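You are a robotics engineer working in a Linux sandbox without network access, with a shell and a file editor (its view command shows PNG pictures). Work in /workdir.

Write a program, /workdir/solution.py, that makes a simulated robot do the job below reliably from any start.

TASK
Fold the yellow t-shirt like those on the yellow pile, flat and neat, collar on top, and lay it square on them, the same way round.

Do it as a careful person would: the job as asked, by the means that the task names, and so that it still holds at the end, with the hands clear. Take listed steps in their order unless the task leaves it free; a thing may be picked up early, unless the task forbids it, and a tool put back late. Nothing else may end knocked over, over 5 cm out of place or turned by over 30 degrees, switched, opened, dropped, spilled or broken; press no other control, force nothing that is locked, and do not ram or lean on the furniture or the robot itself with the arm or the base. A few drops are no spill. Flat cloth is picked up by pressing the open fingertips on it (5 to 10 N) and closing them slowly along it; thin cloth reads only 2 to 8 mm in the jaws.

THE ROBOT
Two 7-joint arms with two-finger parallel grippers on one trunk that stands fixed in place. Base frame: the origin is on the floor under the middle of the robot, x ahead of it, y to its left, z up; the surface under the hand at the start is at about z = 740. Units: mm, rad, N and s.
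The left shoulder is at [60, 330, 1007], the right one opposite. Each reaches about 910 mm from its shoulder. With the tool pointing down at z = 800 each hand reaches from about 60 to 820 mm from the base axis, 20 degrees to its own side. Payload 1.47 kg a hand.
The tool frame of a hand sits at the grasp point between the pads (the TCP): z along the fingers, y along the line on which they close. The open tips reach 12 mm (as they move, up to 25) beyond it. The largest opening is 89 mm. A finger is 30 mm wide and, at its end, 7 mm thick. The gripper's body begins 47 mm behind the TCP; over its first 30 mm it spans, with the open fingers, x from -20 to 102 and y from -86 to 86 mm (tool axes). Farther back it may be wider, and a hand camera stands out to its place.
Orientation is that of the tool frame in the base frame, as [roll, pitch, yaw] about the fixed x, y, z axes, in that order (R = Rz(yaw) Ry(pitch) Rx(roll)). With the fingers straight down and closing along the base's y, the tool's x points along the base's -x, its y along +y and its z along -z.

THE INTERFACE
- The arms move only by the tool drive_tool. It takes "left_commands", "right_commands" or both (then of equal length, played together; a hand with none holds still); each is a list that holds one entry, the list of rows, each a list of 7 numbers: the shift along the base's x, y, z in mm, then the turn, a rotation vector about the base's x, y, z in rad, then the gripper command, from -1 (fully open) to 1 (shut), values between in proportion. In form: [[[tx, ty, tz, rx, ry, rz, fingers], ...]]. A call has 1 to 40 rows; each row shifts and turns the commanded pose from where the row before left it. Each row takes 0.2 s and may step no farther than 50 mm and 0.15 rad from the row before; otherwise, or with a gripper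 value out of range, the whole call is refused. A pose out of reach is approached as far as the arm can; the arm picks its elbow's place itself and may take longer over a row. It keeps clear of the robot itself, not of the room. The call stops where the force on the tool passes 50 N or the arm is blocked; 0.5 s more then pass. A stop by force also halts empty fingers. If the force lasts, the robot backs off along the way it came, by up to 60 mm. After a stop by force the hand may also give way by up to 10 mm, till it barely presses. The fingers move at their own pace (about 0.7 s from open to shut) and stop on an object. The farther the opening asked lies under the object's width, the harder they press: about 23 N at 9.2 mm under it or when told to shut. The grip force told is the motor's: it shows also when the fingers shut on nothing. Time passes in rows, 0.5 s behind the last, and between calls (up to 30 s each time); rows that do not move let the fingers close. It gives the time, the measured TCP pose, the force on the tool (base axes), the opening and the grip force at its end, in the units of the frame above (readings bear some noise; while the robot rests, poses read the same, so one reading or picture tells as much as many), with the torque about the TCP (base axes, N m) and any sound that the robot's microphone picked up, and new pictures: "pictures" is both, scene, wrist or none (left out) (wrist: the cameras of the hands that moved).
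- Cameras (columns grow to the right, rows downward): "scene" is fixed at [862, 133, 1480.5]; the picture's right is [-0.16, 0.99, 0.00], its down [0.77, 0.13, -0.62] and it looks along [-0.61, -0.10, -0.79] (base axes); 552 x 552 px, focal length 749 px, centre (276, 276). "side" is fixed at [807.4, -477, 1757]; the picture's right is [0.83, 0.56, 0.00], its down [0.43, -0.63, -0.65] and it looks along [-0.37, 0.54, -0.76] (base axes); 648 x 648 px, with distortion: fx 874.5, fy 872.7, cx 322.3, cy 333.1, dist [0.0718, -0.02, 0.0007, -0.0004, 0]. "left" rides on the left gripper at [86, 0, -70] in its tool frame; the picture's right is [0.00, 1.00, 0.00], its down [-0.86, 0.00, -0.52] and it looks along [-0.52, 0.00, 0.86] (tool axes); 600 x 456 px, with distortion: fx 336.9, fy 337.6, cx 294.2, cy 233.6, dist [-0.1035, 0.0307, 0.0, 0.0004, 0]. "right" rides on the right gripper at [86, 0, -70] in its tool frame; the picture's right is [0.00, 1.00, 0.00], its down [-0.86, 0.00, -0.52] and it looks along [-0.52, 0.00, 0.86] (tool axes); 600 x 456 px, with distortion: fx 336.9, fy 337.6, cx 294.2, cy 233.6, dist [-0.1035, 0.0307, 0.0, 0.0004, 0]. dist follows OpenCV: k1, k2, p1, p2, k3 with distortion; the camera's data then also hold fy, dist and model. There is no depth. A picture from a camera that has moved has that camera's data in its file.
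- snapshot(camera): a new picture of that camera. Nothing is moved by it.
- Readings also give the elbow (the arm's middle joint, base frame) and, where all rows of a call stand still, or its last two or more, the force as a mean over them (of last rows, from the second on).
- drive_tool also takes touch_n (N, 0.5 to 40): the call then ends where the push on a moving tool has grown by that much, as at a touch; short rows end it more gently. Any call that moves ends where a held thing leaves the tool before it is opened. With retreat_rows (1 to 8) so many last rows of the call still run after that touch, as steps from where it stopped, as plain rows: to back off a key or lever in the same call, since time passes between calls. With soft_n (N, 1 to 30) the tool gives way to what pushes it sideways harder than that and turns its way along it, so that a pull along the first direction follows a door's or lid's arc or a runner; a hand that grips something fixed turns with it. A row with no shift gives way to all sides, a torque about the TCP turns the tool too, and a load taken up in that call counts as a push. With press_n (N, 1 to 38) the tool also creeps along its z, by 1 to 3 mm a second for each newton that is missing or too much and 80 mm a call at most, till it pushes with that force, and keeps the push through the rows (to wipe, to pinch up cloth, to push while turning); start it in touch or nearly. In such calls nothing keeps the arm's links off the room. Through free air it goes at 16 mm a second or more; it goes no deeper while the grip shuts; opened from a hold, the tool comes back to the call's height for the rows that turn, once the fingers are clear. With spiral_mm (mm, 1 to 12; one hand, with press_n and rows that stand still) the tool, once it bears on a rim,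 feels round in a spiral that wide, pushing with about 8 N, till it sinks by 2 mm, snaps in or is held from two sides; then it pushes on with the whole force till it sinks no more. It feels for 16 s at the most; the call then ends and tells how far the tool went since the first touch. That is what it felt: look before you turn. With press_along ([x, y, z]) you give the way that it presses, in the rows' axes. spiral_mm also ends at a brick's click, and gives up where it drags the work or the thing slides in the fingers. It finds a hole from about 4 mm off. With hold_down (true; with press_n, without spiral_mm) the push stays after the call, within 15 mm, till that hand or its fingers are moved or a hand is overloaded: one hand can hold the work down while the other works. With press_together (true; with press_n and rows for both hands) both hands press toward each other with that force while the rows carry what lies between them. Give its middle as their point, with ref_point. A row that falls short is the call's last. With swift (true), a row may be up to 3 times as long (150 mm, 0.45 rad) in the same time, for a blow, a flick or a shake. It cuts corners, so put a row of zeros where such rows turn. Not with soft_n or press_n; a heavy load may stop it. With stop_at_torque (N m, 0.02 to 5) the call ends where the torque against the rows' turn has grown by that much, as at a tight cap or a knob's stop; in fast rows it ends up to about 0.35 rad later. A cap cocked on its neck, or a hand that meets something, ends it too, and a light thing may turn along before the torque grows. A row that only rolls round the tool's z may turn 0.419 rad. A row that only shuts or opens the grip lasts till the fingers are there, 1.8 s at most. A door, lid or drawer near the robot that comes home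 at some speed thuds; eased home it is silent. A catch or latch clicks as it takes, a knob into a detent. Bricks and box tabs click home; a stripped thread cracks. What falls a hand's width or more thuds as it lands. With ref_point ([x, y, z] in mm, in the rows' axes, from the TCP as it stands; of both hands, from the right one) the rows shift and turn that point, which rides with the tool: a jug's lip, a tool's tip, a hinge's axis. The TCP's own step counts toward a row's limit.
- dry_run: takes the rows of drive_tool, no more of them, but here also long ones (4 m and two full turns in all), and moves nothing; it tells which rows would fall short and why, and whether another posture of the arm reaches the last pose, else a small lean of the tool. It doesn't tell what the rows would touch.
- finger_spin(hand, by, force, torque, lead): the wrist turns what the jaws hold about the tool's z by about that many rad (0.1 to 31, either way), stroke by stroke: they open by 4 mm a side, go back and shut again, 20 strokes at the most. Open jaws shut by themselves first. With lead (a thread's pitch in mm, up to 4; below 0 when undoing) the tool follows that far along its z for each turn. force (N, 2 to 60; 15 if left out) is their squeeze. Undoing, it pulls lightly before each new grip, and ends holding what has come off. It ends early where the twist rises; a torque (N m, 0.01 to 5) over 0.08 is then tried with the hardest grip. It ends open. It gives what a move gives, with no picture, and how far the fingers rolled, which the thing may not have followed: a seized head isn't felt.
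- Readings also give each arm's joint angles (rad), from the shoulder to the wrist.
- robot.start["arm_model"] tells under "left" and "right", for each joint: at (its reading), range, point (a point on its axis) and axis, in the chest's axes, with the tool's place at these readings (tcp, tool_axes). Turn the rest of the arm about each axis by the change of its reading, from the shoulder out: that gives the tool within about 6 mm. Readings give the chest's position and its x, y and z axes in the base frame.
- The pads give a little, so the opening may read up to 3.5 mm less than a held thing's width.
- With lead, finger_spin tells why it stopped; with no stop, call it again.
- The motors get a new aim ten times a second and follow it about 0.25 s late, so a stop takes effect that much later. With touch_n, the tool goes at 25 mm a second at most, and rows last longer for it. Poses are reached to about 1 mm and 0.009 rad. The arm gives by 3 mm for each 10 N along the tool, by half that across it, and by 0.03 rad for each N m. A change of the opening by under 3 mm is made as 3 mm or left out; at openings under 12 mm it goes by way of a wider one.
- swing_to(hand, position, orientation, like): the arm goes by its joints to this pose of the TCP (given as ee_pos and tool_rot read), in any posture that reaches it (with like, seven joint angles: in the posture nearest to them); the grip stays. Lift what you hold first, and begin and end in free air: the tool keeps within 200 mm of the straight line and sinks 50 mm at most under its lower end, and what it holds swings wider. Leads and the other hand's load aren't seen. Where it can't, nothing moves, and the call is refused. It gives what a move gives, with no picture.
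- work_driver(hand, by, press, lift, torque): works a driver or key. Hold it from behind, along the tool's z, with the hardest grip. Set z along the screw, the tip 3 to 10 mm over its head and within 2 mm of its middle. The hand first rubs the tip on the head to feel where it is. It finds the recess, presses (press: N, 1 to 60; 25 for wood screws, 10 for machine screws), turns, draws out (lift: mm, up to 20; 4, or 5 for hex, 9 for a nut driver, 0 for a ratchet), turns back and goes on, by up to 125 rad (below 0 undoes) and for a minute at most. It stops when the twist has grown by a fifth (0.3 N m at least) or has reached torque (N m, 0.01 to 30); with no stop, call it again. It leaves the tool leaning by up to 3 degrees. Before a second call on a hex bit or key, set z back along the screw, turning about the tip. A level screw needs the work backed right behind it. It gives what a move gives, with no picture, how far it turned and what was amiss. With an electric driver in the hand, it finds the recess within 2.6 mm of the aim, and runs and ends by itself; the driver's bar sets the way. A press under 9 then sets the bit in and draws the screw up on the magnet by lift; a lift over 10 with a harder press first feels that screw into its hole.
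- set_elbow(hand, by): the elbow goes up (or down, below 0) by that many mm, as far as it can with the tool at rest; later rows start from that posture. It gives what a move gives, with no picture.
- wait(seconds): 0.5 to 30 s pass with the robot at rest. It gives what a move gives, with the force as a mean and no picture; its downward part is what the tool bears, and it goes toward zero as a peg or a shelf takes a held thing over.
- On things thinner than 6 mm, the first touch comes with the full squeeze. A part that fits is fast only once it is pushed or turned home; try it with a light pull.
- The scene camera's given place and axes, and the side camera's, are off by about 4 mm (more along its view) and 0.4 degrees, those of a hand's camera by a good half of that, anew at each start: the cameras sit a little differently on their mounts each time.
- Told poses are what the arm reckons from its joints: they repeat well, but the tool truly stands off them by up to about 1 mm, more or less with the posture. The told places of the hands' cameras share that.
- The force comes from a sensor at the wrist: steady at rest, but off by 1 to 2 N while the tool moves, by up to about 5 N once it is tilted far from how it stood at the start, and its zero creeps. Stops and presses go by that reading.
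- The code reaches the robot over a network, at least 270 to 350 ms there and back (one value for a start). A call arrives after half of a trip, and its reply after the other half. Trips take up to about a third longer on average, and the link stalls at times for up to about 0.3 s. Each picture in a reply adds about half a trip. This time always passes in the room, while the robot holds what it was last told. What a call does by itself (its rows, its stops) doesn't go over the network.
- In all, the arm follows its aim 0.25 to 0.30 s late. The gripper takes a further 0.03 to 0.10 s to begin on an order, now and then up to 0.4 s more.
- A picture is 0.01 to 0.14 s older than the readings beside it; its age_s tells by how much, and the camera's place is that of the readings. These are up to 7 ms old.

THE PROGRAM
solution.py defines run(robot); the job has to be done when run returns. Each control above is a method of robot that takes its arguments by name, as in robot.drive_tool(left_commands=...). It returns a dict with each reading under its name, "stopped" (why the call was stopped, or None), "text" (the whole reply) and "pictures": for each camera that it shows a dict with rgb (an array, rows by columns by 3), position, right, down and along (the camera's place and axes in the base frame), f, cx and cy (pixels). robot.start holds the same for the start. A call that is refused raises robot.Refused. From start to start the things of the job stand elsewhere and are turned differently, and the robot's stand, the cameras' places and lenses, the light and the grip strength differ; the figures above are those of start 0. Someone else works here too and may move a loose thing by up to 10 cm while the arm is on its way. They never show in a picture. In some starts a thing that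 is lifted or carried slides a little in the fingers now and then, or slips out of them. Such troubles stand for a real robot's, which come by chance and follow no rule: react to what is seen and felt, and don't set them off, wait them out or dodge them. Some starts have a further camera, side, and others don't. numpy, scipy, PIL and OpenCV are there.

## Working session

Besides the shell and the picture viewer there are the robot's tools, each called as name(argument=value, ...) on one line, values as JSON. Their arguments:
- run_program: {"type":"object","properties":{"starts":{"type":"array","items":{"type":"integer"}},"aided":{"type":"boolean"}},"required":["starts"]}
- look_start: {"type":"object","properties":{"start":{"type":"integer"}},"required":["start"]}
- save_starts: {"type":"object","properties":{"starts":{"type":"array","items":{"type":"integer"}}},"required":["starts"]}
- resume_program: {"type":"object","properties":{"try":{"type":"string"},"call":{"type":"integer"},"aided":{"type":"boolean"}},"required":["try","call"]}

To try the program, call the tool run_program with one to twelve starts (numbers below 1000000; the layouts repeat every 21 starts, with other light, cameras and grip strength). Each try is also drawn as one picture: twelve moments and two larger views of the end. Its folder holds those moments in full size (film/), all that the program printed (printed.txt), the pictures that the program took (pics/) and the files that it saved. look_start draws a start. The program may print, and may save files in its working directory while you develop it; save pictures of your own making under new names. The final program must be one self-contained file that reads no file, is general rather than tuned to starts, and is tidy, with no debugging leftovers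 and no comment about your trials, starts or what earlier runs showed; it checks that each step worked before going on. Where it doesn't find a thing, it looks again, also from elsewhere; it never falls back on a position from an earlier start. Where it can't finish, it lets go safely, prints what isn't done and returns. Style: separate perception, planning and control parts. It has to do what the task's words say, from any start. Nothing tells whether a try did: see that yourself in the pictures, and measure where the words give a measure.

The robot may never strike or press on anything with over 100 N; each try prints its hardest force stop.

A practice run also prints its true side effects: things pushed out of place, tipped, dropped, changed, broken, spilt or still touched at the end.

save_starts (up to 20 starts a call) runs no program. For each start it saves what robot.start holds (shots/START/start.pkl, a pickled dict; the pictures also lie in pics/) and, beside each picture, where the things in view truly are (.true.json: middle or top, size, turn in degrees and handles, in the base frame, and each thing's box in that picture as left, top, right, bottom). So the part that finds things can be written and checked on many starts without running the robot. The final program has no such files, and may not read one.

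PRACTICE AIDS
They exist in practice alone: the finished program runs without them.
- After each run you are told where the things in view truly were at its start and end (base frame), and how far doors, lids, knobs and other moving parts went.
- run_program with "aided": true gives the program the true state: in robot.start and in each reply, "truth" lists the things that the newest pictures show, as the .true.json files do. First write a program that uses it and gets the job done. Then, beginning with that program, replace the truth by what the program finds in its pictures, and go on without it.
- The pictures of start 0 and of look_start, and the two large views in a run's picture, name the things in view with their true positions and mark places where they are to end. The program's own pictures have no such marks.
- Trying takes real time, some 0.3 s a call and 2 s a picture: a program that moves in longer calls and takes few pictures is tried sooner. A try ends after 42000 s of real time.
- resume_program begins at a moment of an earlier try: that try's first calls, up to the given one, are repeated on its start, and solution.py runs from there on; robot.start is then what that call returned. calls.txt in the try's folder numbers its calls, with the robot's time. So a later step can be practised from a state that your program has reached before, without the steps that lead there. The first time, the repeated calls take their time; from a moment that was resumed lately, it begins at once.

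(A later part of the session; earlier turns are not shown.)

View /workdir/view/a.png

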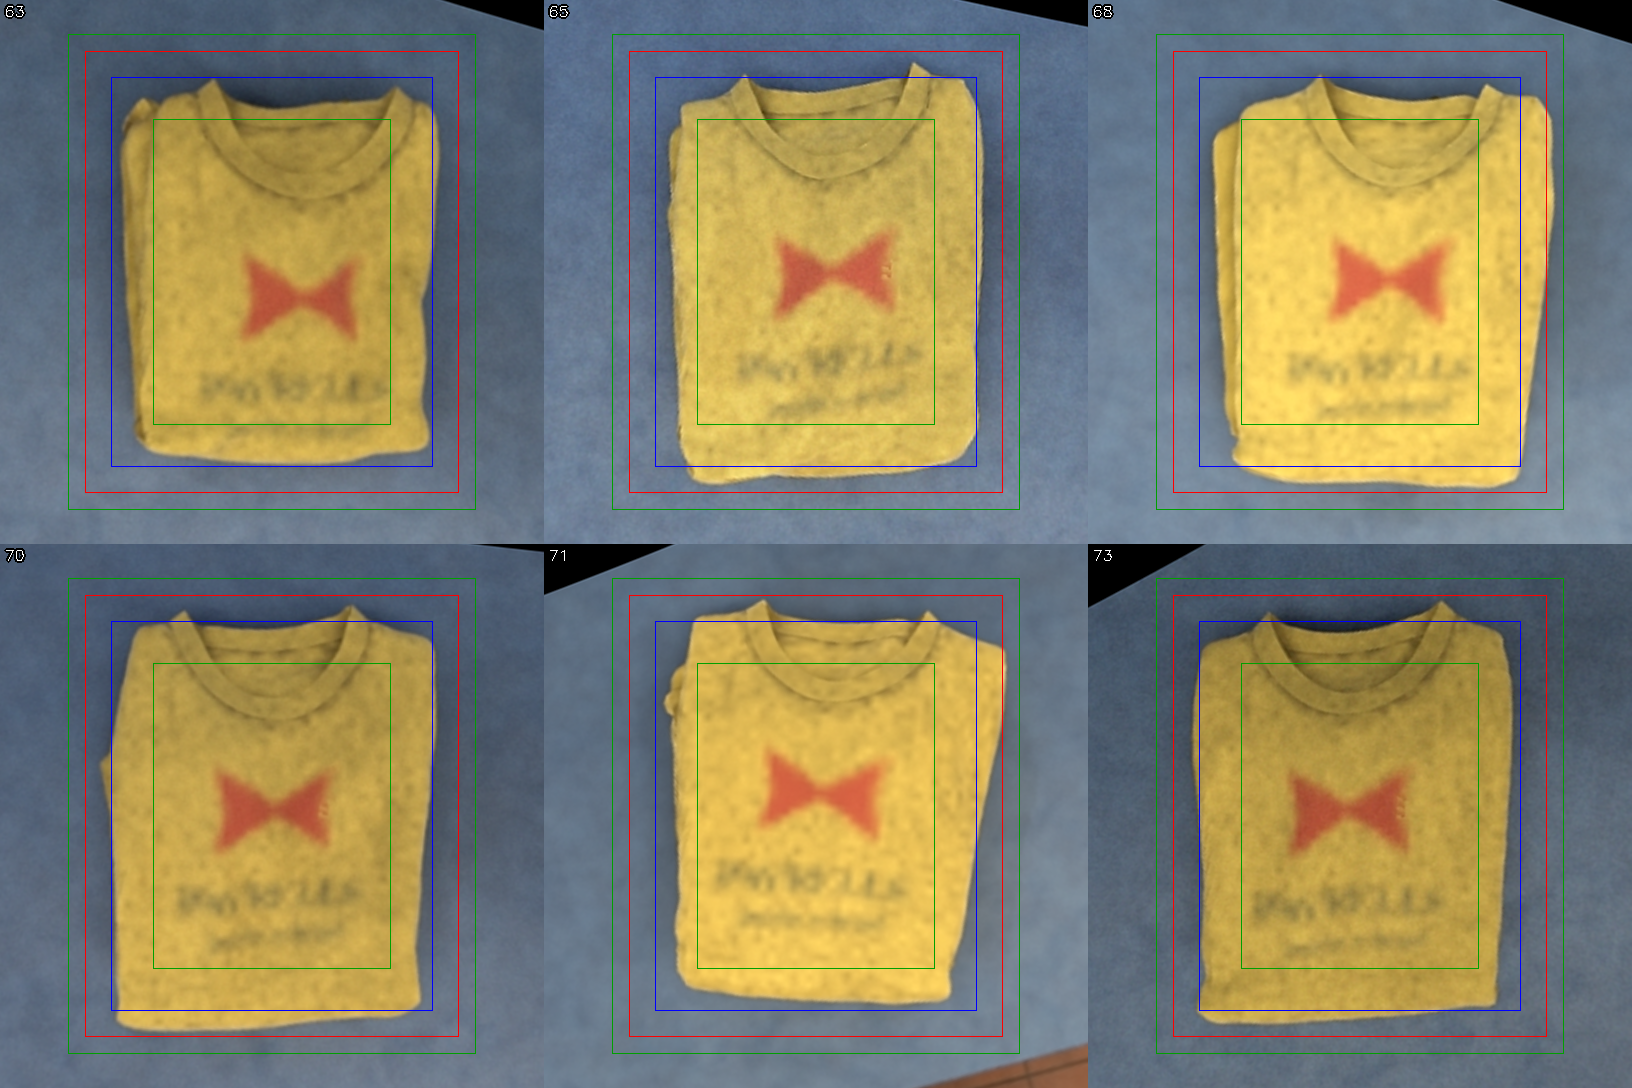

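View /workdir/view/b.png

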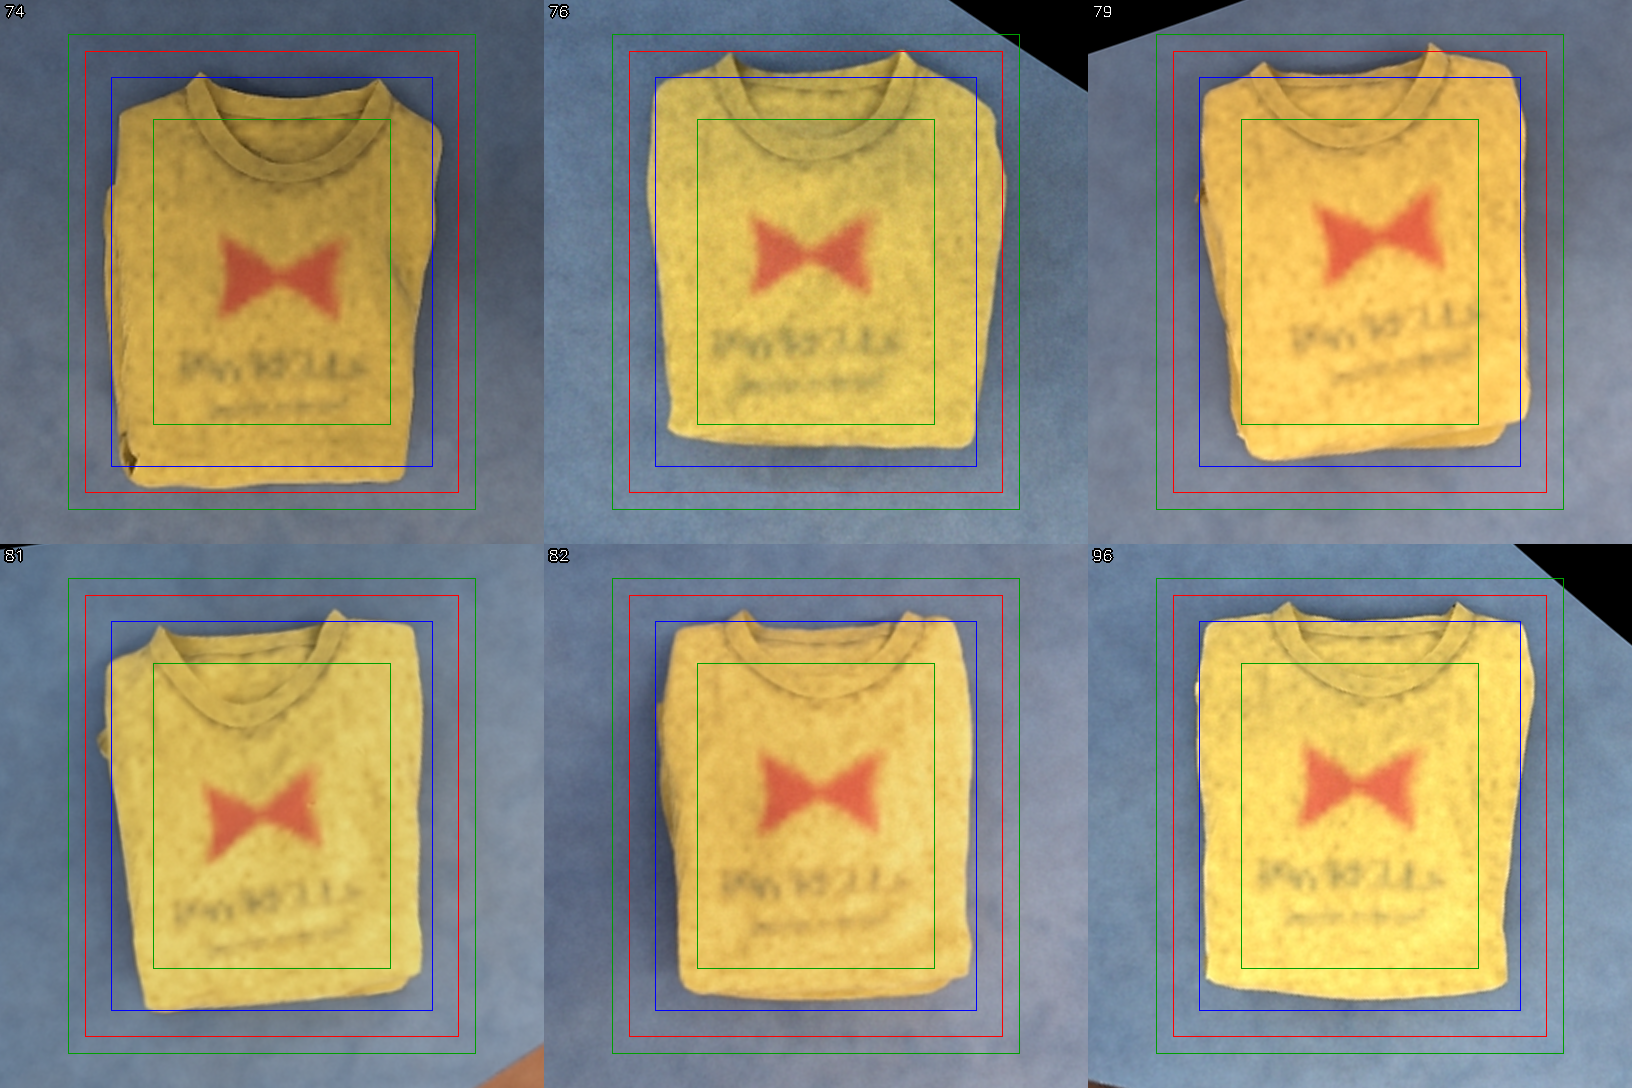

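```bash
cd /workdir && wc -l solution.py && cat src/[a-e]_*.py | diff - solution.py && echo same && python3 -m py_compile solution.py && echo compiles; ls -la solution.py; grep -nE "open\(|imwrite|\.save\(|pickle|truth|np\.load" solution.py; ls; ls -dt */ | head; ls -t tries 2>/dev/null | head -15
```

```text
1814 solution.py
same
compiles
-rw-r--r-- 1 agent agent 92406 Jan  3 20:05 solution.py
524:    def lies_open(self, frame, side):
547:        smooth = (creased < 3000 or self.face_up) and all(self.lies_open(frame, side) for side in (1, -1))
562:        if not all(side in folded or self.lies_open(frame, side) for side in (1, -1)):
__pycache__
dev
pics
runs
shots
solution.py
src
start0
view
__pycache__/
runs/
dev/
src/
view/
shots/
pics/
start0/
```

View /workdir/view/a.png

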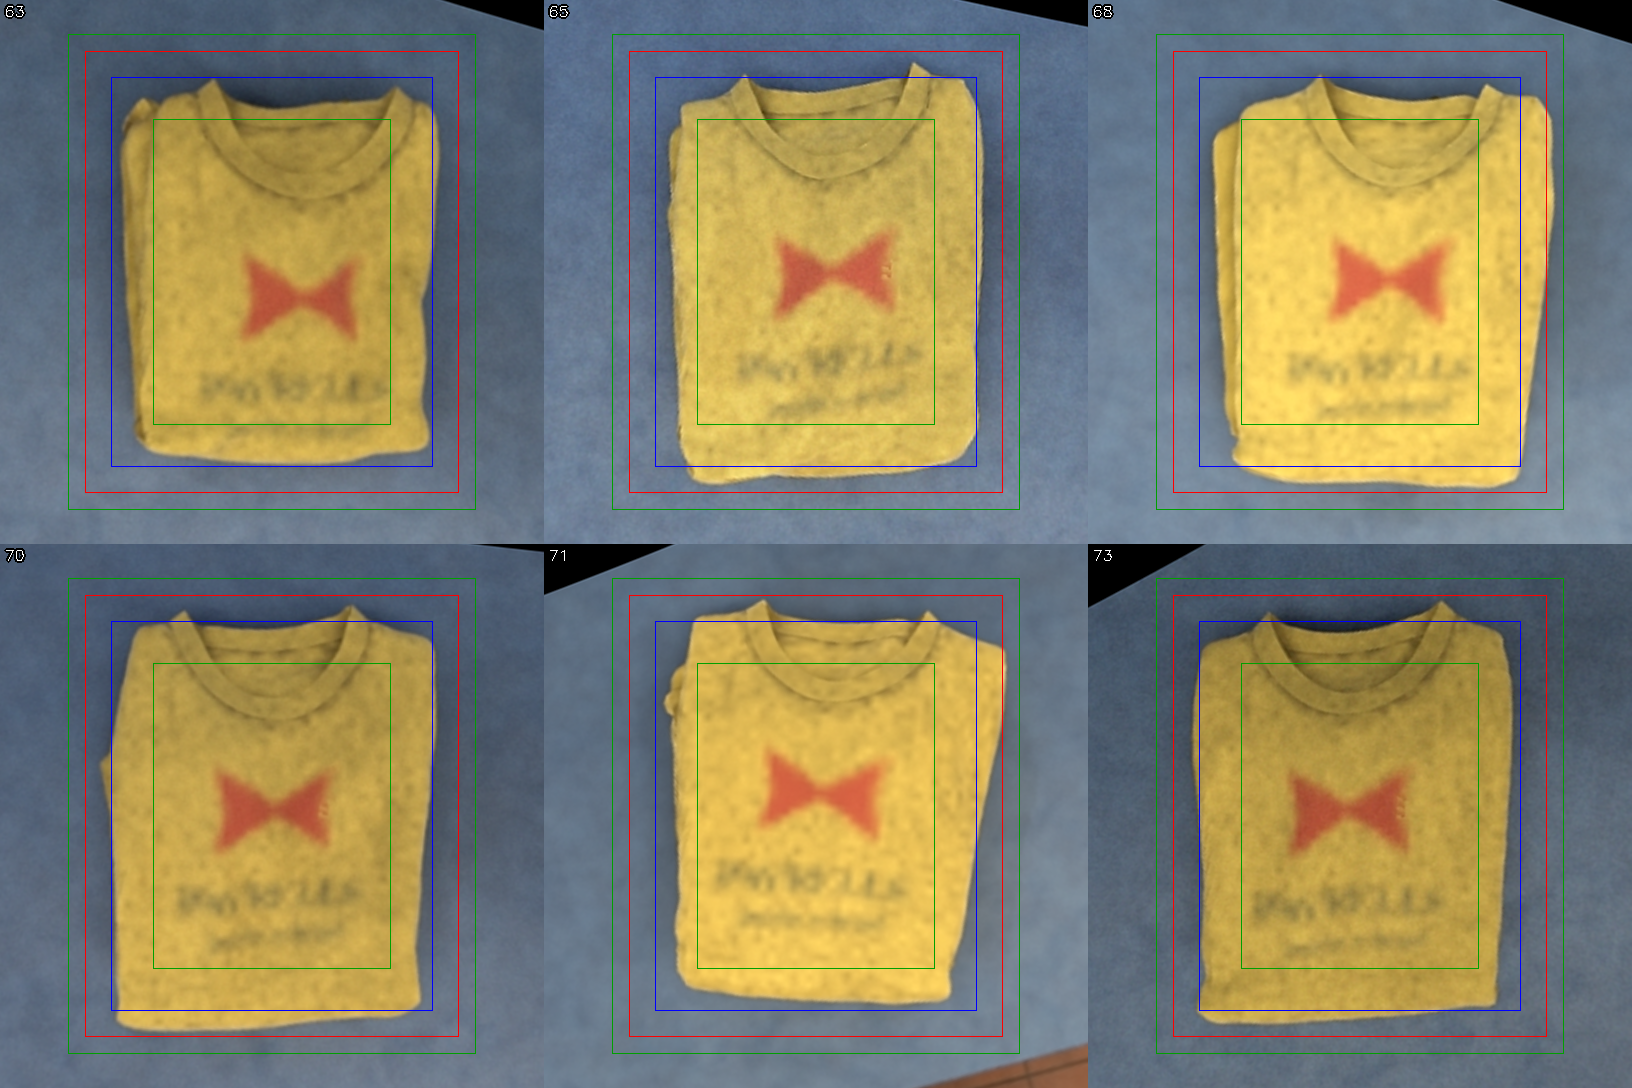

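View /workdir/view/b.png

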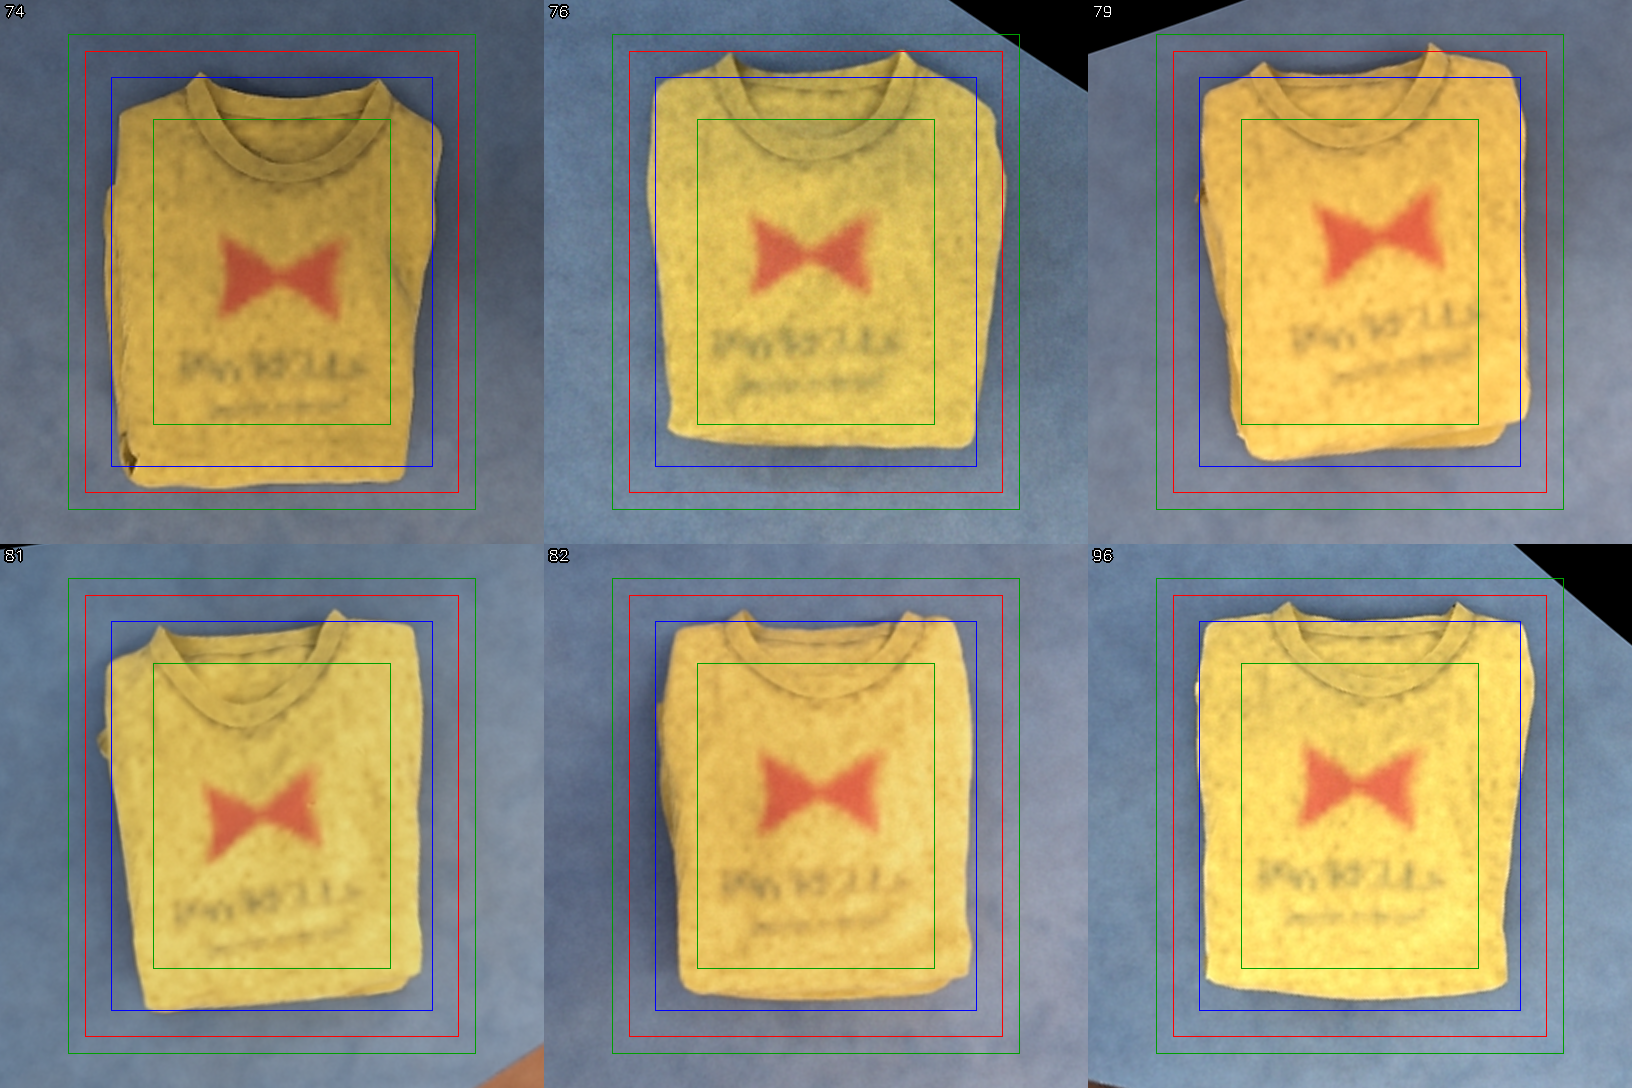

